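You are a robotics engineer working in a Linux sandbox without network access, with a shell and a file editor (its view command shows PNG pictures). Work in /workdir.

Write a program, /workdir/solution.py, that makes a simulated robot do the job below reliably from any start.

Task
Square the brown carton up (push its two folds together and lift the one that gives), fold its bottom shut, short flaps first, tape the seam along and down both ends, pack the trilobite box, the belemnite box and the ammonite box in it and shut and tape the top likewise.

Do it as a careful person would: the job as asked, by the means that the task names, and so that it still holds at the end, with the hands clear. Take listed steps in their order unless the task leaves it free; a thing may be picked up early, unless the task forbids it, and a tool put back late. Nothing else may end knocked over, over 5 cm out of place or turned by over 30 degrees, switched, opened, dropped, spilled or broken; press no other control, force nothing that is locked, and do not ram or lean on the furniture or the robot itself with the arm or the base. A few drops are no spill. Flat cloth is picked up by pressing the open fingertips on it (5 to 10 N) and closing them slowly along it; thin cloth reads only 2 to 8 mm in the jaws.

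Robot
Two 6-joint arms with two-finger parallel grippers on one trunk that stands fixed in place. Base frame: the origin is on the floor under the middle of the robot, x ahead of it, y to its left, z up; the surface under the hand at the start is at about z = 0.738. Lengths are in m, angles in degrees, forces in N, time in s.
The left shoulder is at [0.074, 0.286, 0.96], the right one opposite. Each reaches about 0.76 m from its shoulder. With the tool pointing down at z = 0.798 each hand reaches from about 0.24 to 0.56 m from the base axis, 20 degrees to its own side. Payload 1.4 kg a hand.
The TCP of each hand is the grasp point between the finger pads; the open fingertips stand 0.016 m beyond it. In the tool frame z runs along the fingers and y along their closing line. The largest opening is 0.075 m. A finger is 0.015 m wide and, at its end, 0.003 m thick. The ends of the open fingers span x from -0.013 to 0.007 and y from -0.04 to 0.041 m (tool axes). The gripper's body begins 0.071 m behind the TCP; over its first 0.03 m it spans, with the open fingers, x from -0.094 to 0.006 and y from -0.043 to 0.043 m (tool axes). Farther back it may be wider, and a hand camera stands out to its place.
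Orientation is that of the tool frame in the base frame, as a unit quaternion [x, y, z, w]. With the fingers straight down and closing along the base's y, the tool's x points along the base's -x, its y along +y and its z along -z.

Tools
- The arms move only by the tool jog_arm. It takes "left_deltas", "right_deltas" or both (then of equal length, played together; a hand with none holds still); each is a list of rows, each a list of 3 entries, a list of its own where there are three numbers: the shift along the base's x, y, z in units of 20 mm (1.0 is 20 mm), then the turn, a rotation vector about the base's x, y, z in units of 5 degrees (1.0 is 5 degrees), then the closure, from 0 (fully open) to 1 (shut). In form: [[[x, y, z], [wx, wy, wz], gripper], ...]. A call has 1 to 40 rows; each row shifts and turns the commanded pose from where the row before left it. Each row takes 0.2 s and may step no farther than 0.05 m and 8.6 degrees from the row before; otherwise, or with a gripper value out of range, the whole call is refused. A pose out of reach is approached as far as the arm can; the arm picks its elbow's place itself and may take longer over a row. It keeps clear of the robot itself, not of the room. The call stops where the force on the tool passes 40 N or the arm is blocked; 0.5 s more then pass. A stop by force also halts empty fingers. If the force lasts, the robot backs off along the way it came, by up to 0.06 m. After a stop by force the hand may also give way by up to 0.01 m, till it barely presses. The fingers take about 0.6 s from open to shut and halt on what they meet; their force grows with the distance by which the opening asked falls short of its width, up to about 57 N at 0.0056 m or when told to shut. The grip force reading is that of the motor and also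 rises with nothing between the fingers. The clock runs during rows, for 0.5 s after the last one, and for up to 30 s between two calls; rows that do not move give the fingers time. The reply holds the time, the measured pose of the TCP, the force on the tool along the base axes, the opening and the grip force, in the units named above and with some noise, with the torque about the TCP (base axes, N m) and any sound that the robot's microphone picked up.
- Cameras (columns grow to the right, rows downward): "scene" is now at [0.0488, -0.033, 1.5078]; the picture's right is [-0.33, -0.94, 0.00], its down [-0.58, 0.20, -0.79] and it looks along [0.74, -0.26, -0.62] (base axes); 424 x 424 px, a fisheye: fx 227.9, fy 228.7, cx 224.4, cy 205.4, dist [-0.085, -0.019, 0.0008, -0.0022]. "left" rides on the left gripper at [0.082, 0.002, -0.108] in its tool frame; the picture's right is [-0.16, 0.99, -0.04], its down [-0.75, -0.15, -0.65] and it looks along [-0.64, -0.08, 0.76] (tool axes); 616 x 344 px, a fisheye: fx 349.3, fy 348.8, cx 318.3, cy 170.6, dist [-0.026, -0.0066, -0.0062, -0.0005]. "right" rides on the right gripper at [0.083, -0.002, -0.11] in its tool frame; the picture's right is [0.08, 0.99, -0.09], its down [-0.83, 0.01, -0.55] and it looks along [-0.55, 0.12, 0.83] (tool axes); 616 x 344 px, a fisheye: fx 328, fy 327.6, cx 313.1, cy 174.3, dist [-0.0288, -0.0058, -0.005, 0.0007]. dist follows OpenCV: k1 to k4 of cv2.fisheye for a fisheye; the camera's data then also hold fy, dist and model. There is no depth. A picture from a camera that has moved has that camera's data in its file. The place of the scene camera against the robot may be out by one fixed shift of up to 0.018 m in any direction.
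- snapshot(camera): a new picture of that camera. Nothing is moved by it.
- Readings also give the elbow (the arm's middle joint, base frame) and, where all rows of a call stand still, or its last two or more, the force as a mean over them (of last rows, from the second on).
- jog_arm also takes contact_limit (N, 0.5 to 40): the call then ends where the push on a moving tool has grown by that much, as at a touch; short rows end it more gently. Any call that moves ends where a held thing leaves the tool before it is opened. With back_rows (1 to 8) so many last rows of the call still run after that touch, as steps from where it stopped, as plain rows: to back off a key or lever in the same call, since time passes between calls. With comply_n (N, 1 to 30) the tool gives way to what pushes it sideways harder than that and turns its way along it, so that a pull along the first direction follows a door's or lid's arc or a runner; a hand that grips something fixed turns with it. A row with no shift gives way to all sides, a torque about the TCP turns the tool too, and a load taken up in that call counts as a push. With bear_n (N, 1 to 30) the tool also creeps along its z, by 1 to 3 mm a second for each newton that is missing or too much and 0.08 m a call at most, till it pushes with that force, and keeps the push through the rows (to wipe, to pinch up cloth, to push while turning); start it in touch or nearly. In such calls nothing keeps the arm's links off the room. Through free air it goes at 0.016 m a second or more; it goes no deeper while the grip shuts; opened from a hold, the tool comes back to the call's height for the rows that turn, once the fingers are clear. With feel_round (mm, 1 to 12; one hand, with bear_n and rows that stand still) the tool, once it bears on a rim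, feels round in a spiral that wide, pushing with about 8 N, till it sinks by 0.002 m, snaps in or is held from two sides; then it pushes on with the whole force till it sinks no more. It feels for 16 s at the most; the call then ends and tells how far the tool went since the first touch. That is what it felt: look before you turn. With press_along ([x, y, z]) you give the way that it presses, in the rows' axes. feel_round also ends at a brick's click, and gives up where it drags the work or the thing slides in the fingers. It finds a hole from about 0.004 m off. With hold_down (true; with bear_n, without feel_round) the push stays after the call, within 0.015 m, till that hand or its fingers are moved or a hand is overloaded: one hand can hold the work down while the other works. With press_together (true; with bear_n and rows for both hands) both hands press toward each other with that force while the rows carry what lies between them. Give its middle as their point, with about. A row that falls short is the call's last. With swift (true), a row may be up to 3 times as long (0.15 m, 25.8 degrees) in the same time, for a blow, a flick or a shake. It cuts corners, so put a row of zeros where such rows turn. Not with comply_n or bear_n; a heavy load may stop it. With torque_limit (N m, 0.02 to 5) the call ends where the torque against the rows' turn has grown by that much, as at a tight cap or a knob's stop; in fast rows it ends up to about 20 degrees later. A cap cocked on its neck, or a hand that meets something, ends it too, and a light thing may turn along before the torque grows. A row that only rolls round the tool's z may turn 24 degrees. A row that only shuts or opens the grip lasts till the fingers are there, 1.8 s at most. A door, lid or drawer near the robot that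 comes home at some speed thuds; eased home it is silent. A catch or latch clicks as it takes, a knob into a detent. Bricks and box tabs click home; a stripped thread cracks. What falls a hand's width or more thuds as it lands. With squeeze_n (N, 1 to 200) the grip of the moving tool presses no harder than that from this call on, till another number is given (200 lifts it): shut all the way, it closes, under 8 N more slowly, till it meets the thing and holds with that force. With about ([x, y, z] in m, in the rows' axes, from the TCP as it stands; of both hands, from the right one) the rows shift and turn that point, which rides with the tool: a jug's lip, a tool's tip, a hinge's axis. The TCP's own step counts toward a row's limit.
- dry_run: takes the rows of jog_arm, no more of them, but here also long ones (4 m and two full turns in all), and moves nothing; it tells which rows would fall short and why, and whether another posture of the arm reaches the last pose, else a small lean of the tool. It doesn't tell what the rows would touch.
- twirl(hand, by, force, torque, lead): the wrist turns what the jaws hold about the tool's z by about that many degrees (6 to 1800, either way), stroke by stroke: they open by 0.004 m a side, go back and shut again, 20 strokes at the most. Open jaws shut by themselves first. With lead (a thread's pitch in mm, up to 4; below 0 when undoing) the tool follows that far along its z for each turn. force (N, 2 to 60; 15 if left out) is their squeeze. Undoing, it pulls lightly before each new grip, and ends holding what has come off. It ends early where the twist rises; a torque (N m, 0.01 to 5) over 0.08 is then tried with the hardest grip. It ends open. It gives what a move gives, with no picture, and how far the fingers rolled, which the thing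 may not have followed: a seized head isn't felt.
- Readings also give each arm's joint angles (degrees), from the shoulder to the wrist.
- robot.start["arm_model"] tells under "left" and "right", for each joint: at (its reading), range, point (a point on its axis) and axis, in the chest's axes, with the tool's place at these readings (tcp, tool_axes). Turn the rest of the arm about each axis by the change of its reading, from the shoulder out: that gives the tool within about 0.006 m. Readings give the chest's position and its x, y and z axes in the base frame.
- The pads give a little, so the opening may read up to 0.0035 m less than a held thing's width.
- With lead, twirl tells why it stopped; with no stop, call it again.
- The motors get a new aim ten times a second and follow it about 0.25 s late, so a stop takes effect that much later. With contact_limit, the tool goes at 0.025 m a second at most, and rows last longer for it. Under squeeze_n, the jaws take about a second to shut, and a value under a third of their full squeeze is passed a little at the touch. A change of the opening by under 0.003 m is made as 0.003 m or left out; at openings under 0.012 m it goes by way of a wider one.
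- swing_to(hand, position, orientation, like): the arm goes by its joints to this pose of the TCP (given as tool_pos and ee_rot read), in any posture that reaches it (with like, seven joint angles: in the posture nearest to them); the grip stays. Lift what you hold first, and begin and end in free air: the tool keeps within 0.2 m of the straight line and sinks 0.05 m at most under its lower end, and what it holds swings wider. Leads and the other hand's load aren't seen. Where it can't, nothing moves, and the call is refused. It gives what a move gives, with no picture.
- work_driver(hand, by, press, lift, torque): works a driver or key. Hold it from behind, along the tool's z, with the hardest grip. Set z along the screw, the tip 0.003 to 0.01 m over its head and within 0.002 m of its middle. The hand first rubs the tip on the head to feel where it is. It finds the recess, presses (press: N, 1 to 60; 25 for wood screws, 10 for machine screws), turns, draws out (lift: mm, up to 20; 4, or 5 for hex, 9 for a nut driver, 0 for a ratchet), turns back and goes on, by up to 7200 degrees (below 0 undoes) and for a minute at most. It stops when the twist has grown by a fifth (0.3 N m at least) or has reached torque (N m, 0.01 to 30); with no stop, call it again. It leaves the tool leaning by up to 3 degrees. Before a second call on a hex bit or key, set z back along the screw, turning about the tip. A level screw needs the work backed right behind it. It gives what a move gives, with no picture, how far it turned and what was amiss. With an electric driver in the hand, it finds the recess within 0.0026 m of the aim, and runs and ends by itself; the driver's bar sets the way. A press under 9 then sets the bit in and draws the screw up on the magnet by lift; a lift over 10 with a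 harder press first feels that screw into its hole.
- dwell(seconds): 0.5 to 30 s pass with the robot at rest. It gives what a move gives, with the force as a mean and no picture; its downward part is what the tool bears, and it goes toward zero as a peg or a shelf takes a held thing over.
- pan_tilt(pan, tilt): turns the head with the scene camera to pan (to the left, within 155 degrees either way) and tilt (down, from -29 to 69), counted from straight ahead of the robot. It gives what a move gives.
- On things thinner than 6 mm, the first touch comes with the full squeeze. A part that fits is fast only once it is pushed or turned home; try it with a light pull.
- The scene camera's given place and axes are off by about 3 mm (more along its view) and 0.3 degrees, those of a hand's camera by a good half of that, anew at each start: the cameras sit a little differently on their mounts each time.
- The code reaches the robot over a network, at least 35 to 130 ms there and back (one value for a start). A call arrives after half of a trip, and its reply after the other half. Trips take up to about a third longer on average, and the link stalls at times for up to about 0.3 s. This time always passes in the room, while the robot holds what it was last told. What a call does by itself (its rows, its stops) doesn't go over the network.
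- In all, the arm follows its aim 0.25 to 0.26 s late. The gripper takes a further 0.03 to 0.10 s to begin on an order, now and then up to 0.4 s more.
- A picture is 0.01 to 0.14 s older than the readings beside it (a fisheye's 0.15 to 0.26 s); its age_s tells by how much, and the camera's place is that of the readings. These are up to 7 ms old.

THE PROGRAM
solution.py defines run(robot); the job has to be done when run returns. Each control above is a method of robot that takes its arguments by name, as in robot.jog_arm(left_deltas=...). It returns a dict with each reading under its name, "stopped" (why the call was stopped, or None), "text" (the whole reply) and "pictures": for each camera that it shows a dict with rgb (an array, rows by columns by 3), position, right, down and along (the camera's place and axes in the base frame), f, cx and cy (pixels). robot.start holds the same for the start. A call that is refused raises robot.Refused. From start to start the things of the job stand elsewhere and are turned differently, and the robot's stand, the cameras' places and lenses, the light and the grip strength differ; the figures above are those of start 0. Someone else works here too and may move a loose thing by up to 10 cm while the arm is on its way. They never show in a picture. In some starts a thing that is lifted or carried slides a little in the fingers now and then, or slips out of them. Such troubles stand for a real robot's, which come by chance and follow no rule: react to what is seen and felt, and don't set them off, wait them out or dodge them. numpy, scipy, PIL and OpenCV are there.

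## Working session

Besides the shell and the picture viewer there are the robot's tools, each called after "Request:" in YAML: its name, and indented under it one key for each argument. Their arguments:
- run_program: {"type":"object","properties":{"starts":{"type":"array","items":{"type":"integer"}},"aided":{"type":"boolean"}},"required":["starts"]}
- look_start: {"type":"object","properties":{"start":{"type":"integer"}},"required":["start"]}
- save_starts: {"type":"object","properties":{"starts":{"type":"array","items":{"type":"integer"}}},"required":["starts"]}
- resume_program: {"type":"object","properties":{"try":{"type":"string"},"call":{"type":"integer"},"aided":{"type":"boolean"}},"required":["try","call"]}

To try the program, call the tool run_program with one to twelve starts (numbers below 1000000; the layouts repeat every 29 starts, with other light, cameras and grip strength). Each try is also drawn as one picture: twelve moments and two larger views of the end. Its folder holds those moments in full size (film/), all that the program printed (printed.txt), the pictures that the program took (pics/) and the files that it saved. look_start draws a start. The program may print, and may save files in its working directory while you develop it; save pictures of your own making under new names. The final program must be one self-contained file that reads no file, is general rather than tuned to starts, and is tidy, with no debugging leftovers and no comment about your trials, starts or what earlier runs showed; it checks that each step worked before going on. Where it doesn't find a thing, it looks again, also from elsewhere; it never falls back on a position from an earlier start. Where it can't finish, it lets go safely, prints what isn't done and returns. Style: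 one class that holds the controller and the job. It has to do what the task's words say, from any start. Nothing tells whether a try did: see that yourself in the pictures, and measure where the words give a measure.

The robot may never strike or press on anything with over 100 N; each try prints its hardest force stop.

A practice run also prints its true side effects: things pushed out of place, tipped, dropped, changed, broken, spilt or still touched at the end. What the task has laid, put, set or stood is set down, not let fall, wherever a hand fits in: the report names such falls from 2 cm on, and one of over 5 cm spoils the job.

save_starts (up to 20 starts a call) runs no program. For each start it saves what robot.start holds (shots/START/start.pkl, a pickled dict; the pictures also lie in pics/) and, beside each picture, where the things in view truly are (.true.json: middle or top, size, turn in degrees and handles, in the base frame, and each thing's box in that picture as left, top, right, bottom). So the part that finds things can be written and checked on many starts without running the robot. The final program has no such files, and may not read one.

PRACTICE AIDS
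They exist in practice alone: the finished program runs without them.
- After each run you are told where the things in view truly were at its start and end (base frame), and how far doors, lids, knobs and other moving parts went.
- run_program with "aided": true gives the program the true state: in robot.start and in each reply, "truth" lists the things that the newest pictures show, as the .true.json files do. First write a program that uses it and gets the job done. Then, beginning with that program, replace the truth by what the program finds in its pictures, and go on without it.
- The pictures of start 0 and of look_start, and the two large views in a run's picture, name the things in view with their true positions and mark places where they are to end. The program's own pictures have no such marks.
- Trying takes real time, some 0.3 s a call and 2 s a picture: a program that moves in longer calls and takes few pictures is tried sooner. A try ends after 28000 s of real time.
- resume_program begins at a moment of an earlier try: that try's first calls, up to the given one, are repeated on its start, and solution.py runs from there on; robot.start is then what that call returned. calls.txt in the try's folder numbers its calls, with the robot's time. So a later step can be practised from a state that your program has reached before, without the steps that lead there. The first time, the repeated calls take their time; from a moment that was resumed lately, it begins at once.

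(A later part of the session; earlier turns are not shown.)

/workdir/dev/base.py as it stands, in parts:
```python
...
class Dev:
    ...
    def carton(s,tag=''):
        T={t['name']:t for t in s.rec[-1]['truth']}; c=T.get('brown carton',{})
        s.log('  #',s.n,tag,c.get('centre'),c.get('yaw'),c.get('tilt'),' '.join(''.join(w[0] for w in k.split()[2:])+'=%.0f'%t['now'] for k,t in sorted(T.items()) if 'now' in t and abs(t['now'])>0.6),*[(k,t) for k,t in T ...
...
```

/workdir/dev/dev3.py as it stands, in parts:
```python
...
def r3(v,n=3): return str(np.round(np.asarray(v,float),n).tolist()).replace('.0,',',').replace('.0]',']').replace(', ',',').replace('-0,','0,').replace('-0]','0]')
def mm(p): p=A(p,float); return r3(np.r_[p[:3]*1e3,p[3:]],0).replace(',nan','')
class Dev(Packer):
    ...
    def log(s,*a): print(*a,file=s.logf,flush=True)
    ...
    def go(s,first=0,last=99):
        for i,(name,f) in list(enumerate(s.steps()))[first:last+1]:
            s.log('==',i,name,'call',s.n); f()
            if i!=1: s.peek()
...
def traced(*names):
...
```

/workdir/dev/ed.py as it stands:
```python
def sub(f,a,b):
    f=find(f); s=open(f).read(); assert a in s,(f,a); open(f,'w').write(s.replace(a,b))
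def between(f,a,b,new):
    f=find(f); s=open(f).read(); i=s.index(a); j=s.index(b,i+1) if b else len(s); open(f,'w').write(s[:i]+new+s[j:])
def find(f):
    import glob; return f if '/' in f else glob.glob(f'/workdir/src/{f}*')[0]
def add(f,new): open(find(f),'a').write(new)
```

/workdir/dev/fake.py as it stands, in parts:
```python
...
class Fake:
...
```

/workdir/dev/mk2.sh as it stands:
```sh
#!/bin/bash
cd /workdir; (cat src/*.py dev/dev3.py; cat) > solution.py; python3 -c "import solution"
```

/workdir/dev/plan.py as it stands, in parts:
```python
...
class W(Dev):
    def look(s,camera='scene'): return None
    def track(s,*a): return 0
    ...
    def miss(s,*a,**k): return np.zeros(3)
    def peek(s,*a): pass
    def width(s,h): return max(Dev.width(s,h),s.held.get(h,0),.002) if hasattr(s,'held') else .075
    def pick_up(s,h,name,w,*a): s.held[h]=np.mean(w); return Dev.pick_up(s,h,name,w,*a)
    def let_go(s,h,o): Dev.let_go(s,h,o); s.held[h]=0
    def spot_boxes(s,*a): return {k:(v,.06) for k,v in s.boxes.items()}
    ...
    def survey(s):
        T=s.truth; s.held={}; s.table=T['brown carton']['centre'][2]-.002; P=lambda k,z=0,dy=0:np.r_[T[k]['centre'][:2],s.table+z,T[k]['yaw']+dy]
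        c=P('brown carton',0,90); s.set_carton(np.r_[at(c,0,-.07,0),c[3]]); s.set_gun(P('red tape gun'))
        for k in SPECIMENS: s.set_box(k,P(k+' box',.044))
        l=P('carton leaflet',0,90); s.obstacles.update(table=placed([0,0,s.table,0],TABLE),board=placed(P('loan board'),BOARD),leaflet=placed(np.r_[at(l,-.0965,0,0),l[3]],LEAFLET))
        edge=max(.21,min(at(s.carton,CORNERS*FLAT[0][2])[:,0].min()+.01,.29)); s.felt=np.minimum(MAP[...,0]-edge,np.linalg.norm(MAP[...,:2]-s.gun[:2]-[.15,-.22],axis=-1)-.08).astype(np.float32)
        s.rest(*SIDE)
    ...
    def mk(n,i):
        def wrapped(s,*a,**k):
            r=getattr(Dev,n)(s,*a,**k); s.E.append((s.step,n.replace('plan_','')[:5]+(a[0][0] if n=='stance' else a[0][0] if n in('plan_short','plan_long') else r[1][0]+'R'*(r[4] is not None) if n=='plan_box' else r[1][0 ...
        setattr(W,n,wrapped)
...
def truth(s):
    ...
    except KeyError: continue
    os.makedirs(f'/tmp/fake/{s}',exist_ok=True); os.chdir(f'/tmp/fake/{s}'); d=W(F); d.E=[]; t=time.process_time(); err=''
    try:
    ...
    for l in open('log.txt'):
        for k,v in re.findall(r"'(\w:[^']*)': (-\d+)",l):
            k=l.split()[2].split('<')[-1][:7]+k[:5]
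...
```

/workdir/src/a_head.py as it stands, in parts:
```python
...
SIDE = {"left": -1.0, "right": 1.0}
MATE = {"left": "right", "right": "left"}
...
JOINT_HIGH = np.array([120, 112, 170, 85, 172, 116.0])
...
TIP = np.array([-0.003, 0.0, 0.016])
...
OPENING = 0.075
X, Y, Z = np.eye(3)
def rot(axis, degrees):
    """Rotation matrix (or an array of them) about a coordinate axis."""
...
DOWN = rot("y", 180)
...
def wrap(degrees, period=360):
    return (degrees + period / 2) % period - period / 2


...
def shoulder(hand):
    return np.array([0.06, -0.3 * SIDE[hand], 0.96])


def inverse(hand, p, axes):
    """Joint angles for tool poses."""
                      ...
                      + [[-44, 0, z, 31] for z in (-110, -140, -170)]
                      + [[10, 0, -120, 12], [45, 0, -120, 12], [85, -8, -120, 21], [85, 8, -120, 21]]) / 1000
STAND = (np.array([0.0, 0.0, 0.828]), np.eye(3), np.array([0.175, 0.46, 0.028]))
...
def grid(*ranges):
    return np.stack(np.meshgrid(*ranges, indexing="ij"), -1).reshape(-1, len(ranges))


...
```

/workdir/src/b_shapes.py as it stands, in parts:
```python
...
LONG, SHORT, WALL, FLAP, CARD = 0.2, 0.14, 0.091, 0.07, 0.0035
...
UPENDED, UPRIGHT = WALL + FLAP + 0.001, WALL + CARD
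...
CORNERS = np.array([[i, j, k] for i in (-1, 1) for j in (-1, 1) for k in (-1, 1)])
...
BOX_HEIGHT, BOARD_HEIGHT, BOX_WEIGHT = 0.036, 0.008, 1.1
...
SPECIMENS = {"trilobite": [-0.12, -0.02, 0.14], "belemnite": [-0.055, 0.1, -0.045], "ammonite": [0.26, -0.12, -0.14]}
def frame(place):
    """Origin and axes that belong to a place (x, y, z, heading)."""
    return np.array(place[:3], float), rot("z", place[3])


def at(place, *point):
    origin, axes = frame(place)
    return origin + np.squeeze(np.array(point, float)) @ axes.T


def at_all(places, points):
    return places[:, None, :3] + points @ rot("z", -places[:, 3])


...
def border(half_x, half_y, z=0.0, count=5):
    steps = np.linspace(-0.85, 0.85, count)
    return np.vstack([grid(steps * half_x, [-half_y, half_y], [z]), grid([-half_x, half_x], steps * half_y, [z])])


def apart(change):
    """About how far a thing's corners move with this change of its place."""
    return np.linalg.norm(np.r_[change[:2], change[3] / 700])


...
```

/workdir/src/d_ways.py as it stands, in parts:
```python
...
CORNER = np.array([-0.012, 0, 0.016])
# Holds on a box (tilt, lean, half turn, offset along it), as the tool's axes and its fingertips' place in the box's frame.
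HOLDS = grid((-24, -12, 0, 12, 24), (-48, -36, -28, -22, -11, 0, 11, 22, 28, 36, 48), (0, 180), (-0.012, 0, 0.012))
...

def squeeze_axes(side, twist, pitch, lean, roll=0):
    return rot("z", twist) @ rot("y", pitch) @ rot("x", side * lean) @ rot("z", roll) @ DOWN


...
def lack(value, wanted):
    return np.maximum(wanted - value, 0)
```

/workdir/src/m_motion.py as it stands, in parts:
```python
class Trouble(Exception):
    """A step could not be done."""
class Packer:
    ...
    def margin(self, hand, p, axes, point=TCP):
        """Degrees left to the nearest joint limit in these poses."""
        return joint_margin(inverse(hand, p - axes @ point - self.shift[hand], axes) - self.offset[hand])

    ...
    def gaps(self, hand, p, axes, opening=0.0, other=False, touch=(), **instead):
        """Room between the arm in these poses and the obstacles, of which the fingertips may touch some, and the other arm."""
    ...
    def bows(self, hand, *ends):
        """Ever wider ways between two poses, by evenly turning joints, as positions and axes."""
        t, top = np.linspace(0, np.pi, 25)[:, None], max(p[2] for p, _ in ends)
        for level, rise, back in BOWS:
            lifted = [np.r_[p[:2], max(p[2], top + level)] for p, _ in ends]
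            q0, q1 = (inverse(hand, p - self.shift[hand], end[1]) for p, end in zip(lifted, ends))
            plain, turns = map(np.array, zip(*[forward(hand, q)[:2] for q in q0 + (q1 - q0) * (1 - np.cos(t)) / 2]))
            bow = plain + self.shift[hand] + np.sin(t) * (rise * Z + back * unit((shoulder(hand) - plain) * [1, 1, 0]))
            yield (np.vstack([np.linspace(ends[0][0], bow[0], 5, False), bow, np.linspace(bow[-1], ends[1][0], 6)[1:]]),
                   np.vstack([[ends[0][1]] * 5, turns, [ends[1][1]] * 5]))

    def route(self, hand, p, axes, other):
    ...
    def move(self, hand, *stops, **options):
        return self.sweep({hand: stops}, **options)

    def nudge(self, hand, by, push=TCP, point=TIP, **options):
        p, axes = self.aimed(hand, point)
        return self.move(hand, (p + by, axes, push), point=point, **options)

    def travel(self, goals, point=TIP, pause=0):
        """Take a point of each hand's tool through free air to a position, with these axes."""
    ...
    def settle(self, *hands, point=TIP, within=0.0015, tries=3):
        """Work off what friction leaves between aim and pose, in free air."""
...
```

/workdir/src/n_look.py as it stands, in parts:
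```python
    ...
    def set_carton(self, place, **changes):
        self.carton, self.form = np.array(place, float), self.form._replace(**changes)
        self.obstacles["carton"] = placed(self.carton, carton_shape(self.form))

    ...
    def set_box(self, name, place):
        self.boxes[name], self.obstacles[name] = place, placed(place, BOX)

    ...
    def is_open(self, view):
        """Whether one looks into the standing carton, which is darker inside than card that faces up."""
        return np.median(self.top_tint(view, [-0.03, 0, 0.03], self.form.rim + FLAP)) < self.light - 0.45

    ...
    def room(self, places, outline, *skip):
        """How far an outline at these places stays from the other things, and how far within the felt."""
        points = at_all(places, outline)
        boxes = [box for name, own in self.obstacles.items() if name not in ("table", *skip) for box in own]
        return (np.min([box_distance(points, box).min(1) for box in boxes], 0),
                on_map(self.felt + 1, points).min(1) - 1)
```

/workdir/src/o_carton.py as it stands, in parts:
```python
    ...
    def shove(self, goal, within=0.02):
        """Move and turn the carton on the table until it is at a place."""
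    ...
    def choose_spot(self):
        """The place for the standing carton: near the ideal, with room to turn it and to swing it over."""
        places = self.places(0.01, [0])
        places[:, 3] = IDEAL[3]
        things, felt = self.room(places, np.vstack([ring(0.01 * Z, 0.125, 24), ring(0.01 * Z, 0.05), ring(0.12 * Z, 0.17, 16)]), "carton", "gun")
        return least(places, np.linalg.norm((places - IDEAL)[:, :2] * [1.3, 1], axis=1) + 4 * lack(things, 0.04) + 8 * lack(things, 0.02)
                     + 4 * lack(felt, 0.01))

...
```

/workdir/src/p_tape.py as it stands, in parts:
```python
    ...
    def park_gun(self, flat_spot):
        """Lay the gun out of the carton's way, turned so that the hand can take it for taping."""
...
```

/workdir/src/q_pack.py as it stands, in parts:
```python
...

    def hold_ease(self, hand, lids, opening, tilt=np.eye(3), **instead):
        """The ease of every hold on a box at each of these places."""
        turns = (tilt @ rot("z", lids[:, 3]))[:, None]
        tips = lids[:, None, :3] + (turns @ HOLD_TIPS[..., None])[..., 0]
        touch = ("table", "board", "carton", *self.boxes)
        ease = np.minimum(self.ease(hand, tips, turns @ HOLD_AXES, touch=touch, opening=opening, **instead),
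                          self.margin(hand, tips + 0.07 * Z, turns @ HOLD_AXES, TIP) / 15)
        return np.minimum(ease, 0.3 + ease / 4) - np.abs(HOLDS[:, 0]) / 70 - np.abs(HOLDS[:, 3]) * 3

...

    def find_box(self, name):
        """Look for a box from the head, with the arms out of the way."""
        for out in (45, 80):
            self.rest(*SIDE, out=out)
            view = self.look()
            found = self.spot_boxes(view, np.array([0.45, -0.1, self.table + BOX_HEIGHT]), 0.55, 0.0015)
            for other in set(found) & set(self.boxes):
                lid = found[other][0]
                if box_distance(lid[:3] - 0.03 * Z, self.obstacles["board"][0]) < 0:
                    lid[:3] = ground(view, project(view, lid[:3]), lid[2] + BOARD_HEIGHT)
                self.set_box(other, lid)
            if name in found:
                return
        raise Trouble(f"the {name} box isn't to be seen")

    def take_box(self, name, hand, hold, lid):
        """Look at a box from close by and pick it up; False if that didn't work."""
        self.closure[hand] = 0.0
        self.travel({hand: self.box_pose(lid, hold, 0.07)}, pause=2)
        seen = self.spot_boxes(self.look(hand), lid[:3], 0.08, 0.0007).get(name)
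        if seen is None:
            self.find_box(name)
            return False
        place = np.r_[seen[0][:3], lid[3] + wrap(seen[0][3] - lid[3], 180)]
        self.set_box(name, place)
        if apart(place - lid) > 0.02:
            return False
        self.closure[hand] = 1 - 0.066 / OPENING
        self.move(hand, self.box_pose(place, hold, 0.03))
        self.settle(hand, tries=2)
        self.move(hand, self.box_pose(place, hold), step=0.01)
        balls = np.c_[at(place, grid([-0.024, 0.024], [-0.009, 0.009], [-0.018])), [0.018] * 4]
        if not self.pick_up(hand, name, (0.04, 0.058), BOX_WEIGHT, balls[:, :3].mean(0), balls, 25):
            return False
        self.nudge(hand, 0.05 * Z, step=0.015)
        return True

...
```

```bash
cd /workdir && cat > /tmp/e.py <<'EOF'
from ed import *
between('d_','# Holds on a box','\n\ndef squeeze_axes','''# A hold on a box is the box's place, the hand's tilt sideways, its lean lengthways and how far from the middle it grips.
HOLDS = grid([0], [0], [0], (0, 180), (-24, -12, 0, 12, 24), (-53, -41, -29, -17, -5, 7, 19, 31, 43), (-0.016, 0))
STRAIGHT = (np.abs(HOLDS[:, 4]) < 20) & (HOLDS[:, 5] == -5) & (HOLDS[:, 6] < 0)
# The boxes go into the carton in a row: how far along it, and with which tilt.
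SLOTS = {"trilobite": (-0.055, -20), "belemnite": (0.055, 20), "ammonite": (0, 0)}


def box_pose(hold, above=0.0):
    turn = rot("z", hold[..., 3]) @ rot("x", hold[..., 4])
    return hold[..., :3] + turn[..., 0] * hold[..., 6:] - 0.016 * turn[..., 2] + above * Z, turn @ rot("y", hold[..., 5]) @ DOWN
''')
sub('a_','[[10, 0, -120, 12], [45, 0, -120, 12], [85, -8, -120, 21], [85, 8, -120, 21]]','[[x, 0, -124, 6] for x in (0, 25, 50)] + [[87, y, -120, 18] for y in (-8, 8)]')
between('q_','    def hold_ease','    def find_box','''    def hold_ease(self, hand, holds, above=0.07, **instead):
        """The ease of these holds on a box and of lifting it so far."""
        ease = np.minimum(self.ease(hand, *box_pose(holds), touch=("table", "board", *self.boxes), opening=0.056, **instead),
                          self.margin(hand, *box_pose(holds, above), TIP) / 15)
        return np.minimum(ease, 0.3 + ease / 4) - np.abs(holds[..., 4]) / 70

    def slot(self, name):
        """The hold with which a box is set down in the carton."""
        along, tilt = SLOTS[name]
        return np.r_[at(self.carton, -0.015, along, 2 * CARD + BOX_HEIGHT + abs(tilt) / 3000), self.carton[3], tilt, HOLDS[STRAIGHT][0, 5:]]

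    def plan_box(self, name):
        """The hand and its hold for a box; and a hold on the table, if the right hand can't take it as it has to go in."""
        holds, rest = HOLDS + np.r_[self.boxes[name], 0, 0, 0], {name: []}
        takes = {hand: self.hold_ease(hand, holds, **rest) for hand in SIDE}
        straight = takes["right"] - 9 * ~STRAIGHT
        options = [(straight.max() + 0.1, "right", holds[straight.argmax()], None)]
        if straight.max() > 0.12:
            return options[0]
        places = self.places(0.03, [0], self.carton, 0.42)
        things, felt = self.room(places, 0.01 * Z[None], name)
        places = places[(things > 0.075) & (felt > 0.05) & (np.linalg.norm(places[:, :2] - shoulder("right")[:2], axis=1) < 0.5)]
        places = (places[:, None] + grid([0], [0], [BOX_HEIGHT], range(0, 180, 30))).reshape(-1, 1, 4) @ np.eye(4, 7)
        onward = self.hold_ease("right", places + HOLDS[STRAIGHT], **rest).max(1)
        places, onward = places[onward > onward.max() - 0.3], onward[onward > onward.max() - 0.3]
        for hand in SIDE:
            picks = np.repeat(np.argsort(-takes[hand])[:8], 2)
            puts = places + HOLDS[picks] * [0, 0, 0, 0, 0, 1, 1] + np.arange(len(picks))[:, None] % 2 * [0, 0, 0, 180, 0, 0, 0]
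            ease = np.broadcast_arrays(takes[hand][picks], self.hold_ease(hand, puts, **rest), onward[:, None])
            ease = np.min(ease, 0) + sum(ease) / 20 - np.linalg.norm((places - holds[0])[..., :2], axis=-1) / 4
            where, pick = np.unravel_index(ease.argmax(), ease.shape)
            options.append((ease.max(), hand, holds[picks[pick]], puts[where, pick]))
        return max(options, key=lambda option: option[0])

''')
between('q_','    def take_box','    def peek','''    def take_box(self, name, hand, hold):
        """Look at a box from close by and pick it up; False if that didn't work."""
        self.closure[hand] = 0.0
        self.travel({hand: box_pose(hold, 0.065)}, pause=2)
        seen = self.spot_boxes(self.look(hand), hold[:3], 0.08, 0.0007).get(name)
        if seen is None:
            self.find_box(name)
            return False
        place = np.r_[seen[0][:3], hold[3] + wrap(seen[0][3] - hold[3], 180)]
        self.set_box(name, place)
        if apart(place - hold[:4]) > 0.02:
            return False
        hold, self.closure[hand] = np.r_[place, hold[4:]], 1 - 0.066 / OPENING
        self.move(hand, box_pose(hold, 0.027))
        self.settle(hand, within=0.002, tries=2)
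        self.move(hand, box_pose(hold), step=0.01)
        balls = np.c_[at(place, grid([-0.024, 0.024], [-0.009, 0.009], [-0.018])), [0.018] * 4]
        return self.pick_up(hand, name, (0.04, 0.058), BOX_WEIGHT, balls[:, :3].mean(0), balls, 25) and self.nudge(hand, 0.05 * Z, step=0.015)

    def stow(self, name):
        """Set the box in the right hand down in the carton; the near flap passes between the hand and its camera."""
        for aside in (0, 0, 0.008, -0.008, 0):
            axes = frame(self.carton)[1]
            inward = axes @ [0.007, -0.5 * SLOTS[name][0], 0]
            p, own = box_pose(self.slot(name))
            self.travel({"right": (p + inward + 0.185 * Z, own)})
            if self.track() > 0.015:
                continue
            p, own = box_pose(self.slot(name))
            way = [(p + aside * axes[:, 1] + share * inward + height * Z, own) for share, height in ((1, 0.175), (0.5, 0.11), (0, 0.04))]
            self.move("right", way[0])
            self.settle("right", within=0.003, tries=2)
            self.move("right", *way[1:], step=0.02)
            if self.miss("right")[2] < 0.012:
                self.settle("right", within=0.003, tries=2)
                self.nudge("right", -0.04 * Z, -Z, step=0.008)
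            if self.miss("right")[2] < 0.012:
                self.let_go("right", self.width("right") + 0.007)
                self.move("right", (way[2][0] - 0.04 * Z - 0.025 * own[:, 2], own), *way[1::-1], step=0.02)
                self.peek("right")
                return
            self.move("right", *way[::-1], step=0.02)
        raise Trouble(f"the {name} box doesn't go into the carton")

    def pack(self, name):
        """Set a box down in the carton, by way of the table if need be."""
        self.shove(self.spot, 0.035)
        for _ in range(8):
            _, hand, hold, relay = self.plan_box(name)
            self.rest(MATE[hand])
            if not self.take_box(name, hand, hold):
                continue
            if relay is None:
                self.stow(name)
                del self.boxes[name]
                return
            self.travel({hand: box_pose(relay, 0.04)})
            self.move(hand, box_pose(relay), step=0.01)
            self.let_go(hand, 0.07)
            self.nudge(hand, 0.06 * Z)
            self.set_box(name, relay[:4])
        raise Trouble(f"the {name} box can't be packed")

''')
sub('/workdir/dev/plan.py',"r[4] is not None","r[3] is not None")
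EOF
dev/py /tmp/e.py && dev/mk2.sh <<'EOF'
traced('lay_strip','plan_box')
def run(robot):
    d=Dev(robot,'073',236); d.track()
    try: d.go(8,13)
    except Trouble as e: d.log('TROUBLE',e)
EOF
cat > /tmp/t.py <<'EOF'
from plan import *
import re
for s in map(int,sys.argv[1:]):
    try: F=Fake(*truth(s))
    except KeyError: continue
    os.makedirs(f'/tmp/fake/{s}',exist_ok=True); os.chdir(f'/tmp/fake/{s}')
    d=W(F); d.E=[]; d.step=0; d.survey(); d.spot=d.choose_spot(); d.park_gun(d.spot); d.set_carton(d.spot,posture='standing',rim=UPRIGHT); d.rest(*SIDE); t=time.process_time(); err=''
    d.logf=open('log.txt','w')
    m=[[round(float(d.margin('right',*box_pose(d.slot(n),h),TIP))) for h in (0,.11,.175)] for n in SPECIMENS]
    try:
        for n in SPECIMENS: d.pack(n)
    except Trouble as e: err=e
    near={}
    for l in open('log.txt'):
        for k,v in re.findall(r"'(\w:[^']*)': (-\d+)",l):
            k=l.split()[2][:14]+k[:5]
            if int(v)<-5 and 'pick_up' not in k and 'take_box<' not in k: near[k]=min(near.get(k,0),int(v))
    print(s,mm(d.spot[:2]),str(m).replace(' ',''),*[f'{n[3:]}{e:.2f}' for i,n,e in d.E if 'box' in n],'%.0fs'%(time.process_time()-t),*[f'{k}{v}' for k,v in near.items()],err,flush=True)
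EOF
(dev/py /tmp/t.py $(seq 0 2 28) > /tmp/p0.txt 2>&1 & dev/py /tmp/t.py $(seq 1 2 28) > /tmp/p1.txt 2>&1; wait); sort -n /tmp/p0.txt /tmp/p1.txt | cut -c1-200; cp /tmp/t.py dev/t_pack.py
```

```text
0 [470,-340] [[53,32,18],[43,22,8],[47,26,12]] lR0.59 r0.65 r0.52 r0.44 1s 
1 [420,-120] [[40,20,6],[59,38,24],[49,28,14]] lR0.60 r0.65 lR0.58 r0.65 lR0.60 r0.65 1s 
2 [440,-120] [[36,15,1],[54,33,19],[44,23,9]] lR0.57 r0.65 lR0.58 r0.65 lR0.60 r0.65 1s 
3 [470,-200] [[44,23,9],[52,31,17],[47,26,12]] lR0.58 r0.65 r0.48 lR0.60 r0.65 1s 
4 [470,-210] [[45,24,11],[51,31,17],[47,27,13]] lR0.59 r0.65 lR0.58 r0.65 lR0.54 r0.65 1s 
5 [390,-200] [[50,27,13],[51,37,22],[53,31,17]] rR0.22 r0.65 rR0.41 r0.65 r0.65 1s travel<packr:car-15 
6 [390,-260] [[49,32,18],[49,34,19],[49,32,18]] r0.65 r0.65 r0.65 0s 
7 [450,-160] [[41,21,7],[55,34,20],[47,26,12]] r0.65 lR0.50 r0.65 lR0.50 r0.65 1s travel<restl:car-12 
8 [440,-120] [[37,16,2],[55,34,20],[45,24,10]] lR0.37 r0.65 lR0.42 r0.65 r0.59 1s travel<restl:car-22 
9 [430,-200] [[46,25,11],[55,33,19],[50,28,14]] r0.48 lR0.41 r0.65 lR0.59 r0.65 1s 
10 [470,-210] [[43,22,8],[50,29,15],[45,24,10]] rR-6.69 r0.65 r0.48 rR0.18 r0.65 1s packr:tab-7 travel<stowr:MAR-7 travel<take_bor:car-12 travel<stowr:car-14 
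11 [440,-120] [[38,18,4],[56,35,21],[46,26,12]] r0.61 r0.48 lR0.53 r0.65 1s travel<restl:car-10 
12 [470,-280] [[48,27,13],[46,25,11],[46,25,11]] lR0.58 r0.65 lR0.40 r0.65 r0.65 1s 
13 [440,-120] [[38,18,3],[56,35,21],[46,25,11]] lR0.56 r0.65 lR0.59 r0.65 lR0.58 r0.65 1s travel<stowr:car-24 
15 [450,-270] [[51,30,16],[51,29,15],[50,28,14]] r0.65 rR0.37 r0.64 lR0.54 r0.64 1s 
16 [370,-190] [[50,29,15],[46,41,26],[48,34,20]] r0.65 rR0.46 r0.65 r0.60 1s 
17 [440,-190] [[44,22,8],[53,32,18],[48,26,12]] r0.65 rR-0.04 r0.65 r0.65 1s 
18 [470,-120] [[32,11,-5],[49,28,13],[39,18,3]] lR0.59 r0.65 lR0.59 r0.65 lR0.58 r0.65 1s travel<stowr:MAR-11 travel<take_bor:car-9 
19 [400,-150] [[44,22,7],[58,37,23],[51,28,14]] rR0.39 r0.65 r0.21 rR0.44 r0.65 1s travel<packr:car-32 
21 [470,-250] [[45,24,9],[47,26,11],[45,24,9]] rR-0.37 r0.65 lR0.60 r0.65 rR0.60 r0.65 1s travel<take_bor:car-14 travel<packr:car-13 
22 [470,-290] [[48,27,13],[45,24,10],[46,24,10]] lR0.54 r0.65 rR0.60 r0.65 lR0.59 r0.65 1s 
23 [450,-130] [[38,18,3],[55,34,20],[45,25,11]] lR0.43 r0.65 lR0.45 r0.65 r0.48 1s travel<restl:car-17 
24 [440,-120] [[39,18,4],[57,36,22],[47,26,12]] r0.58 lR0.45 r0.65 rR0.15 r0.65 1s travel<restl:car-22 packr:tab-6 
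25 [430,-190] [[46,25,11],[57,35,21],[51,29,15]] r0.65 r0.62 rR0.34 r0.65 1s 
26 [470,-200] [[44,23,9],[52,31,17],[47,26,12]] rR0.35 r0.65 r0.65 r0.43 1s 
27 [440,-130] [[40,20,6],[57,36,22],[48,27,13]] lR0.59 r0.65 lR0.58 r0.65 lR0.60 r0.65 1s 
28 [440,-120] [[37,17,3],[55,35,21],[46,25,11]] lR0.60 r0.65 lR0.60 r0.65 lR0.59 r0.65 1s travel<take_bor:car-10 
```

```bash
cd /workdir && cat > /tmp/t.py <<'EOF'
from plan import *
for s,n in((10,'trilobite'),(21,'trilobite'),(17,'belemnite'),(24,'ammonite'),(5,'trilobite')):
    F=Fake(*truth(s)); d=W(F); d.E=[]; d.step=0; d.survey(); d.spot=d.choose_spot(); d.park_gun(d.spot); d.set_carton(d.spot,posture='standing',rim=UPRIGHT)
    for k in SPECIMENS:
        if k==n: break
        del d.boxes[k],d.obstacles[k]
    print(s,[mm(b) for b in d.boxes.values()],'leaf',mm(d.obstacles['leaflet'][0][0]))
    H=HOLDS+np.r_[d.boxes[n],0,0,0]
    for h in SIDE:
        e=d.hold_ease(h,H,**{n:[]})
        for i in np.argsort(-e)[:2]:
            p,R=box_pose(H[i]); print('  ',h,r3(HOLDS[i,3:]),'%.2f'%e[i],r3(inverse(h,p-R@TIP,R),0),{k:round(v*1e3) for k,v in d.gaps(h,p-R@TIP,R,.056,touch=('table','board',*d.boxes),**{n:[]}).items() if v<.025})
EOF
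dev/py /tmp/t.py
```

```text
10 ['[610,71,785,-76]', '[465,27,785,-174]', '[545,59,785,107]'] leaf [752,-271,836]
   left [0,0,-41,-0.016] 0.44 [14,69,47,42,54,-55] {'ammonite': 14}
   left [0,0,-53,-0.016] 0.18 [11,64,62,24,43,-53] {'ammonite': 4, 'table': 20}
   right [180,-24,-41,-0.016] -6.31 [26,88,13,46,55,-76] {'ammonite': -2, 'leaflet': 9}
   right [180,-24,-53,-0.016] -6.34 [23,90,13,43,41,-78] {'carton': 16, 'ammonite': -6, 'table': 17, 'leaflet': -14}
21 ['[610,-58,793,-110]', '[546,80,793,1]', '[577,14,793,-153]'] leaf [754,-370,844]
   left [0,24,-29,-0.016] -6.59 [28,87,9,56,64,-82] {'ammonite': -15}
   left [0,24,-41,-0.016] -6.64 [24,89,9,55,51,-85] {'ammonite': -25}
   right [180,0,-41,0] -0.37 [17,67,50,36,58,-45] {'carton': -9}
   right [180,0,-53,0] -0.46 [14,62,67,14,49,-42] {'carton': -12, 'table': 20}
17 ['[461,43,791,-99]', '[377,35,791,169]'] leaf [724,-250,842]
   left [0,0,-5,-0.016] 0.55 [34,55,66,57,85,-65] {}
   left [0,0,-29,-0.016] 0.55 [25,48,82,42,62,-72] {}
   right [180,-12,-5,0] 0.01 [45,66,46,57,97,-37] {'carton': 14, 'ammonite': 16}
   right [180,0,-41,-0.016] -0.18 [32,45,93,12,60,-41] {'carton': -5, 'ammonite': 14}
24 ['[439,177,774,133]'] leaf [710,-126,825]
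   left [180,0,-5,0] 0.55 [20,43,93,40,88,-27] {}
   left [180,0,-5,-0.016] 0.55 [19,41,97,37,88,-28] {}
   right [0,-24,-41,0] 0.21 [43,71,49,36,49,-90] {}
   right [0,-24,-17,-0.016] 0.21 [49,66,53,35,76,-84] {}
5 ['[439,26,787,-91]', '[358,20,787,78]', '[263,24,787,-103]'] leaf [656,-329,838]
   left [0,0,-5,-0.016] 0.55 [37,54,70,53,86,-54] {}
   left [0,0,-29,0] 0.55 [30,44,90,31,65,-57] {}
   right [180,-12,7,-0.016] 0.25 [47,65,51,61,104,-41] {'carton': 15, 'belemnite': 12}
   right [180,0,-5,0] -0.11 [43,67,45,65,86,-46] {'carton': -3}
```

```bash
cd /workdir && cat > /tmp/e.py <<'EOF'
from ed import *
between('q_','        places = self.places(0.03, [0], self.carton, 0.42)','        onward = ','''        places = self.free_places(name)[:, None] @ np.eye(4, 7)
''')
sub('q_','    def plan_box(','''    def free_places(self, name):
        """Places between the arms where a box can stand, on the felt or within the board's rim."""
        places = grid(np.arange(0.23, 0.55, 0.02), np.arange(-0.14, 0.17, 0.02), [self.table], range(0, 180, 20))
        outline, (middle, axes, half) = CORNERS[1::2] * [0.04, 0.025, 0.01], self.obstacles["board"][0]
        within = (half - np.abs((at_all(places, outline) - middle) @ axes))[..., :2].min((1, 2)) > 0.018
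        outline = np.vstack([outline, border(0.04, 0.025, 0.01, 3)])
        things, felt = self.room(places, outline, name, "board")
        free = (things > 0.02) & (within | (felt > 0.015) & (self.room(places, outline, name)[0] > 0.018))
        return (places + np.outer(BOX_HEIGHT + BOARD_HEIGHT * within, [0, 0, 1, 0]))[free]

    def plan_box(''')
sub('q_','''        places, onward = places[onward > onward.max() - 0.3], onward[onward > onward.max() - 0.3]
''','''        fair = np.nonzero(onward > onward.max() - 0.3)[0]
        places, onward = (values[fair[::len(fair) // 250 + 1]] for values in (places, onward))
''')
sub('m_','''            yield (np.vstack([np.linspace(ends[0][0], bow[0], 5, False), bow, np.linspace(bow[-1], ends[1][0], 6)[1:]]),
                   np.vstack([[ends[0][1]] * 5, turns, [ends[1][1]] * 5]))
''','''            path = np.vstack([np.linspace(ends[0][0], bow[0], 5, False), bow, np.linspace(bow[-1], ends[1][0], 6)[1:]])
            turns = np.vstack([[ends[0][1]] * 5, turns, [ends[1][1]] * 5])
            yaw, bend = (inverse(hand, path - self.shift[hand], turns) - self.offset[hand]).T[[0, 3]]
            relief = np.minimum(0.7 * lack(np.max([*bend[[0, -1]], JOINT_HIGH[3] - 10]), bend), 40)
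            yield path, rot("z", SIDE[hand] * yaw) @ rot("y", -relief) @ rot("z", -SIDE[hand] * yaw) @ turns
''')
EOF
dev/py /tmp/e.py && dev/re; (dev/py dev/t_pack.py $(seq 0 2 28) > /tmp/p0.txt 2>&1 & dev/py dev/t_pack.py $(seq 1 2 28) > /tmp/p1.txt 2>&1; wait); sort -n /tmp/p0.txt /tmp/p1.txt | sed -E 's/\[\[.*\]\]//; s/ r0.6[0-9]//g' | cut -c1-200
```

```text
0 [470,-340]  lR0.59 r0.52 r0.44 1s 
1 [420,-120]  lR0.61 lR0.59 lR0.60 1s 
2 [440,-120]  lR0.58 lR0.59 lR0.60 1s 
3 [470,-200]  lR0.58 r0.48 lR0.60 1s 
4 [470,-210]  lR0.60 lR0.58 lR0.54 2s 
5 [390,-200]  lR0.48 r0.56 lR0.63 1s packl:boa-18 
6 [390,-260]  0s 
7 [450,-160]  lR0.62 lR0.62 1s packl:boa-18 
8 [440,-120]  lR0.56 lR0.57 r0.59 1s 
9 [430,-200]  r0.48 lR0.44 r0.48 lR0.60 1s packl:boa-22 
10 [470,-210]  lR0.45 r0.48 lR0.58 1s 
11 [440,-120]  r0.48 lR0.61 0s packl:boa-18 
12 [470,-280]  lR0.59 lR0.41 r0.58 1s 
13 [440,-120]  lR0.57 lR0.60 lR0.58 1s 
15 [450,-270]  rR0.39 r0.48 lR0.57 1s packl:boa-18 
16 [370,-190]  lR0.62 0s packl:boa-18 
17 [440,-190]  lR0.46 r0.52 0s 
18 [470,-120]  lR0.59 lR0.60 lR0.58 1s 
19 [400,-150]  lR0.63 lR0.58 lR0.62 1s packl:boa-18 
21 [470,-250]  rR-0.37 lR0.60 rR0.60 2s travel<take_bor:car-14 travel<packr:car-14 
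22 [470,-290]  lR0.55 rR0.60 lR0.59 2s 
23 [450,-130]  lR0.57 lR0.58 r0.48 1s 
24 [440,-120]  r0.58 lR0.63 lR0.60 1s packl:boa-18 
25 [430,-190]  lR0.60 0s packl:boa-18 
26 [470,-200]  rR0.36 r0.47 r0.43 1s 
27 [440,-130]  lR0.60 lR0.59 lR0.60 1s 
28 [440,-120]  lR0.60 lR0.60 lR0.60 2s 
```

Request:
resume_program:
  try: "073_start17"
  call: 236
  aided: true

```text
start 17: the program ran to its end; ended at 836 s after 210 calls; force stops 0; side effects: none; picture: runs/077_start17/film.png
truly, at the start (base frame, m): brown carton middle [0.4, -0.171, 0.749], turned -100.0 degrees; trilobite box middle [0.297, 0.035, 0.773], turned 91.0 degrees; brown carton inside top [0.361, -0.163, 0.821], turned -100.0 degrees; belemnite box middle [0.461, 0.043, 0.773], turned -99.0 degrees; ammonite box middle [0.377, 0.035, 0.773], turned 169.0 degrees; brown carton front bottom flap middle [0.32, -0.156, 0.749], turned to 0.0 degrees (shut 90.0, open 0.0); brown carton left bottom flap middle [0.329, -0.127, 0.755], turned to 0.0 degrees (shut 90.0, open 0.0); brown carton back bottom flap middle [0.295, -0.294, 0.758], turned to 0.0 degrees (shut 90.0, open 0.0); brown carton left wall middle [0.405, -0.141, 0.755], turned to 2.0 degrees (shut 90.0, open 0.0); brown carton back wall middle [0.375, -0.308, 0.758], turned to 178.0 degrees (shut 90.0, open 0.0); brown carton front top flap middle [0.48, -0.185, 0.749], turned to 0.0 degrees (shut 90.0, open 0.0); brown carton left top flap middle [0.481, -0.155, 0.755], turned to 0.0 degrees (shut 90.0, open 0.0); brown carton back top flap middle [0.455, -0.323, 0.758], turned to 0.0 degrees (shut 90.0, open 0.0); loan board middle [0.377, 0.035, 0.753], turned 90.0 degrees; carton leaflet middle [0.721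, -0.25, 0.88], turned -82.0 degrees; red tape gun middle [0.407, -0.552, 0.776], turned -6.0 degrees
truly, at the end (base frame, m): brown carton middle [0.517, -0.204, 0.795], turned -85.0 degrees; red tape gun middle [0.416, -0.555, 0.776], turned -6.0 degrees; brown carton right wall middle [0.455, -0.315, 0.795], turned to 87.5 degrees (shut 90.0, open 0.0); brown carton right top flap middle [0.451, -0.28, 0.837], turned to 90.0 degrees (shut 90.0, open 0.0); polishing cloth middle [0.545, -0.822, 0.775], its own corners [[0.529, -0.808, 0.748], [0.57, -0.914, 0.756], [0.567, -0.762, 0.8], [0.563, -0.703, 0.748]], 19% lying open; brown carton back wall middle [0.375, -0.223, 0.795], turned to 92.5 degrees (shut 90.0, open 0.0); brown carton back top flap middle [0.41, -0.22, 0.84], turned to 90.3 degrees (shut 90.0, open 0.0); brown carton front top flap middle [0.482, -0.207, 0.84], turned to 90.3 degrees (shut 90.0, open 0.0); loan board middle [0.377, 0.035, 0.753], turned 90.0 degrees; brown carton left top flap middle [0.441, -0.147, 0.837], turned to 90.0 degrees (shut 90.0, open 0.0); brown carton left bottom flap middle [0.441, -0.147, 0.753], turned to 89.7 degrees (shut 90.0, open 0.0)
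truly, parts that move: brown carton front bottom flap turns from 90 (shut) to 0 (open) degrees: 0 at the start, 0 to 90.3 on the way, 90 at the end; brown carton left bottom flap turns from 90 (shut) to 0 (open) degrees: 0 at the start, 0 to 89.9 on the way, 89.7 at the end; brown carton back bottom flap turns from 90 (shut) to 0 (open) degrees: 0 at the start, 0 to 90.3 on the way, 90 at the end; brown carton left wall turns from 90 (shut) to 0 (open) degrees: 2 at the start, 2 to 87.6 on the way, 87.5 at the end; brown carton back wall turns from 90 (shut) to 0 (open) degrees: 178 at the start, 92.4 to 178 on the way, 92.5 at the end; brown carton front top flap turns from 90 (shut) to 0 (open) degrees: 0 at the start, -1.3 to 90.4 on the way, 90.3 at the end; brown carton left top flap turns from 90 (shut) to 0 (open) degrees: 0 at the start, 0 to 112.4 on the way, 90 at the end; brown carton back top flap turns from 90 (shut) to 0 (open) degrees: 0 at the start, -0.8 to 90.4 on the way, 90.3 at the end
```

```bash
cd /workdir && dev/lg | grep -vE "settle|travel<rest|take_box" | cut -c1-170 | head -90
```

```text
 seen [450,-210] 22 moved 10 q0.97 err[5,0]-0
== 8 packing the trilobite box call 237
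! plan_box (0.65 right [300,34,790,91,0,-5,0] None) 
 # 240 right 
247 t490 jaws<pick_up r [298,24,774] e[0,2,1] w46 NEAR {'r:trilobite': -47}
249 t496 travel<stow r [438,-252,962] e[-2,-3,-3] w46 tri=[445,-243,965,22,19]
 # 250 scene tri=[447,-242,966,22,20]
 seen [448,-210] 19 moved 4 q0.97 err[5,0]-1
251 t497 stow<pack r [435,-252,954] e[-1,-3,-2] w46 tri=[442,-243,957,20,20]
254 t501 stow<pack r [436,-280,821] e[-3,-3,1] w46 tri=[445,-272,824,20,20]
256 t503 stow<pack r [435,-276,783] e[-4,1,3] F[1,-1,-3] w46 tri=[445,-270,787,20,19]
257 t504 let_go<stow r [435,-277,783] e[-4,1,3] w46 
258 t505 jaws<let_go r [435,-277,784] e[-4,1,3] w53 tri=[446,-273,773,18,0]
259 t508 stow<pack r [440,-247,952] e[4,2,-4] w53 
 # 260 right 
== 9 packing the belemnite box call 261
! plan_box (0.387 right [466,42,790,79,-12,-5,0] None) 
 # 264 right 
269 t518 jaws<pick_up r [461,23,770] e[-4,-5,-4] w49 NEAR {'r:belemnite': -46} bel=[460,44,774,-98,2]
271 t524 travel<stow r [416,-188,966] e[1,-1,0] w48 bel=[432,-177,973,-160,30]
 # 272 scene bel=[431,-177,972,-160,30]
 seen [448,-210] 19 moved 0 q0.95 err[5,0]-1
273 t524 stow<pack r [413,-187,954] e[-1,-1,-1] w48 bel=[429,-177,961,-161,30]
274 t527 stow<pack r [394,-162,820] e[-4,1,0] w48 bel=[413,-155,827,-161,30]
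276 t529 stow<pack r [397,-163,787] e[-2,0,6] F[1,2,-5] w48 bel=[415,-155,794,-161,30]
277 t530 let_go<stow r [397,-163,786] e[-2,0,6] w48 bel=[415,-156,793,-161,29]
278 t532 jaws<let_go r [395,-165,788] e[-4,-2,7] w55 bel=[410,-145,773,-161,0]
279 t535 stow<pack r [419,-187,956] e[5,-1,1] w55 
 # 280 right 
== 10 packing the ammonite box call 281
! plan_box (0.65 right [382,34,790,-12,0,-5,0] None) 
 # 284 right 
290 t546 jaws<pick_up r [365,37,774] e[0,0,0] w46 NEAR {'r:ammonite': -47} amm=[377,36,773,169,0]
292 t551 travel<stow r [423,-219,958] e[-2,-1,0] w46 amm=[435,-210,961,-161,1]
 # 293 scene amm=[436,-210,961,-161,1]
 seen [448,-210] 19 moved 1 q0.95 err[5,0]-1
294 t552 stow<pack r [424,-219,946] e[-1,-1,-2] w46 amm=[435,-209,948,-161,1]
295 t554 stow<pack r [415,-221,812] e[-3,0,0] w46 amm=[429,-212,815,-161,1]
296 t556 stow<pack r [415,-221,777] e[-3,-1,4] F[1,0,-4] w46 amm=[429,-213,780,-161,1]
297 t557 let_go<stow r [416,-221,777] e[-3,-1,4] w46 
298 t558 jaws<let_go r [416,-221,777] e[-3,-1,4] w53 amm=[429,-212,769,-160,0]
299 t561 stow<pack r [428,-218,945] e[3,0,-3] w53 
 # 300 right 
== 11 folding the top call 301
303 t566 travel<crease_short r [489,-333,934] e[-1,0,-4] 
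 seen [448,-210] 19 moved 0 q0.95 err[5,0]-1
305 t567 crease_short r [483,-311,914] e[0,-1,-1] 
306 t570 crease_short r [450,-247,862] e[-10,-1,-7] F[1,1,-4] ltf=64
 seen [447,-210] 20 moved 2 q0.95 err[4,0]0
308 t572 crease_short r [455,-258,812] e[-9,-3,-12] F[0,2,-3] ltf=112
309 t574 crease_short r [472,-269,945] e[4,-2,1] C=[444,-210,795,-160,90] ltf=57 tri=[447,-273,773,18,0] bel=[410,-145,773,-160,0]
 seen [447,-210] 18 moved 3 q0.94 err[4,0]-2
311 t579 travel<crease_short r [409,-95,924] e[-2,-2,-5] 
 seen [446,-209] 20 moved 2 q0.93 err[3,0]-0
313 t580 crease_short r [409,-111,911] e[-1,-1,-4] 
314 t583 crease_short r [429,-168,869] e[-4,5,0] F[1,-2,-5] rtf=56
 seen [447,-209] 18 moved 2 q0.93 err[3,0]-2
316 t585 crease_short r [427,-163,818] e[-5,2,-4] F[0,-2,-4] C=[440,-215,795,-159,90] rtf=120 tri=[445,-278,773,19,0] bel=[406,-151,773,-159,0] amm=[426,-218,769,-159,0]
317 t588 crease_short r [432,-153,946] e[4,0,1] rtf=61 bel=[406,-151,773,-160,0]
 seen [445,-215] 20 moved 6 q0.92 err[5,0]-0
320 t593 travel<hold_shorts r [411,-159,920] e[0,-1,-2] 
 seen [444,-215] 20 moved 1 q0.91 err[4,0]-1
322 t596 hold_shorts r [414,-176,819] e[-2,-3,-7] F[0,0,-4] ltf=90 rtf=106
323 t599 travel<crease_long l [463,-72,898] e[-6,0,-2] w42 rtf=107
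 seen [445,-215] 20 moved 1 q0.94 err[5,0]-1
325 t601 crease_long l [484,-117,902] e[-1,-1,2] w42 ltf=91
326 t603 jaws<crease_long l [483,-117,900] e[-2,-2,0] w3 C=[441,-215,795,-159,90] tri=[445,-278,773,18,0] bel=[407,-150,773,-160,0]
327 t607 bend_long<crease_long l [444,-130,884] e[-4,-1,-2] F[1,-1,-9] w3 C=[441,-214,795,-159,90] ltf=92 btf=40 rtf=109
328 t608 fold_flaps r [429,-202,920] e[3,-1,-1] C=[442,-215,795,-158,90] ltf=83 btf=42 rtf=88 tri=[447,-278,773,19,0] bel=[408,-151,773,-159,0] amm=[428,-218,769,-158,0]
329 t613 travel r [495,-261,923] e[0,-1,0] 
330 t615 bend_long l [427,-138,860] e[-3,-3,1] F[1,-1,-5] w3 C=[441,-214,795,-159,90] ltf=88 btf=73 rtf=89 tri=[445,-278,773,18,0] bel=[407,-150,773,-160,0] amm=[427,-218
331 t617 fold_flaps r [488,-264,856] e[-7,-3,0] F[1,0,-5] btf=75
332 t618 bend_long l [428,-137,859] e[-2,-2,0] w3 btf=76
333 t619 jaws l [428,-137,859] e[-2,-2,0] w13 ltf=89 btf=79
334 t620 fold_flaps l [413,-90,847] e[-1,2,-11] w13 btf=80
335 t622 fold_flaps r [486,-264,840] e[-9,-3,-3] F[2,1,-10] ltf=90 btf=90 rtf=90
336 t625 travel<crease_long l [337,-120,899] e[2,0,-1] w41 
 seen [446,-217] 20 moved 3 q0.94 err[5,-2]-0
338 t626 crease_long l [349,-167,900] e[-2,0,0] w41 
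339 t628 jaws<crease_long l [348,-167,899] e[-2,0,-1] w3 
340 t632 bend_long<crease_long l [384,-152,879] e[-4,0,-7] F[0,2,-8] w3 ftf=43
341 t634 bend_long l [398,-147,848] e[-9,-2,-4] F[1,1,-6] w3 ftf=81
342 t637 bend_long l [381,-154,884] e[-5,0,-5] F[0,1,0] w3 ftf=40
343 t638 jaws l [382,-153,882] e[-3,1,-6] F[0,1,1] w20 
344 t640 fold_flaps l [368,-109,883] e[-1,2,-6] w20 
345 t642 travel<hold_flaps l [405,-179,937] e[-3,-6,7] w45 
 seen [445,-217] 22 moved 2 q0.96 err[4,-3]1
347 t645 hold_flaps l [417,-167,863] e[-3,2,0] F[2,-1,-4] w45 ftf=70
348 t647 hold_flaps l [426,-162,839] e[1,5,-5] F[-2,1,-19] w45 ftf=90
349 t648 fold_flaps r [488,-261,846] e[-7,0,2] 
```

```bash
cd /workdir && dev/lg | sed -n '/== 12/,$p' | grep -E "^!|==|seen|TROUBLE|STOP|NEAR|heard" | cut -c1-150; ls runs/077*/v*.png | sed 's/.*\///' | tr '\n' ' '
```

```text
== 12 taping the top call 351
356 t660 jaws<pick_up r [399,-658,768] e[1,-2,-2] w22 NEAR {'r:gun': -21} gun=[437,-622,776,21,0]
 seen [447,-216] 22 moved 1 q0.94 err[5,-2]1
363 t677 roll r [484,-316,840] e[-5,8,0] F[-2,6,-1] w22 heard:rip, snap, rip C=[441,-214,795,-159,90] gun=[504,-368,978,17,92]
366 t682 roll r [472,-292,853] e[-4,-2,-3] F[2,1,-8] w22 heard:rip gun=[487,-323,999,-56,91]
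368 t684 roll r [437,-204,853] e[-5,2,-3] F[1,2,-9] w22 heard:rip, rip gun=[452,-236,1000,-48,92]
370 t687 roll r [470,-254,974] e[9,-1,3] w22 heard:snap gun=[475,-285,1118,-39,93]
! lay_strip (rip, snap, r rip, rip snap True) 
 seen [447,-217] -158 moved 0 q0.96 err[6,-2]1
383 t722 hug l [304,-165,809] e[-6,0,-6] | r [579,-262,815] e[0,2,-1] NEAR {'l:stand': -3} C=[440,-216,795,-108,90]
 seen [449,-219] -108 moved 7 q0.90 err[9,-3]0
 seen [447,-217] -108 moved 3 q0.96 err[6,-1]0
 seen [447,-212] -28 moved 9 q0.92 err[6,-2]1
 seen [445,-212] -28 moved 2 q0.96 err[4,-2]1
 seen [451,-215] 6 moved 12 q0.97 err[5,0]1
 seen [449,-215] 7 moved 3 q0.97 err[3,-1]2
405 t766 jaws<pick_up r [401,-656,768] e[0,-2,-1] w22 NEAR {'r:gun': -21} gun=[439,-620,776,20,0]
 seen [449,-215] 7 moved 0 q0.96 err[3,-1]2
412 t782 roll r [461,-324,839] e[-2,6,-1] F[-2,6,0] w22 heard:rip, snap, rip gun=[466,-378,977,9,93]
416 t787 roll r [456,-294,852] e[-3,0,-4] F[0,0,-7] w22 heard:rip gun=[462,-326,1000,-63,92]
418 t790 roll r [447,-202,853] e[0,2,-3] F[-2,0,-6] w22 heard:rip, rip gun=[451,-235,999,-55,93]
420 t792 roll r [461,-257,972] e[7,-1,2] w22 heard:snap gun=[457,-288,1117,-49,93]
! lay_strip (rip, snap, r rip, rip snap True) 0.5s
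== 13 putting the tape gun back call 431
437 t825 jaws<pick_up r [386,-662,770] e[-2,-2,0] w22 NEAR {'r:gun': -18} gun=[438,-621,776,20,0]
v237_scene.png v240_right.png v250_scene.png v260_right.png v261_scene.png v264_right.png v272_scene.png v280_right.png v281_scene.png v284_right.png v293_scene.png v300_right.png v301_scene.png v304_scene.png v307_scene.png v310_scene.png v312_scene.png v315_scene.png v318_scene.png v321_scene.png v324_scene.png v337_scene.png v346_scene.png v351_scene.png v353_right.png v359_scene.png v362_scene.png v367_scene.png v369_left.png v373_left.png v381_scene.png v384_scene.png v386_scene.png v389_scene.png v391_scene.png v394_scene.png v397_scene.png v401_right.png v408_scene.png v411_scene.png v417_scene.png v419_left.png v423_left.png v431_scene.png v433_right.png v445_right.png v446_scene.png 
```

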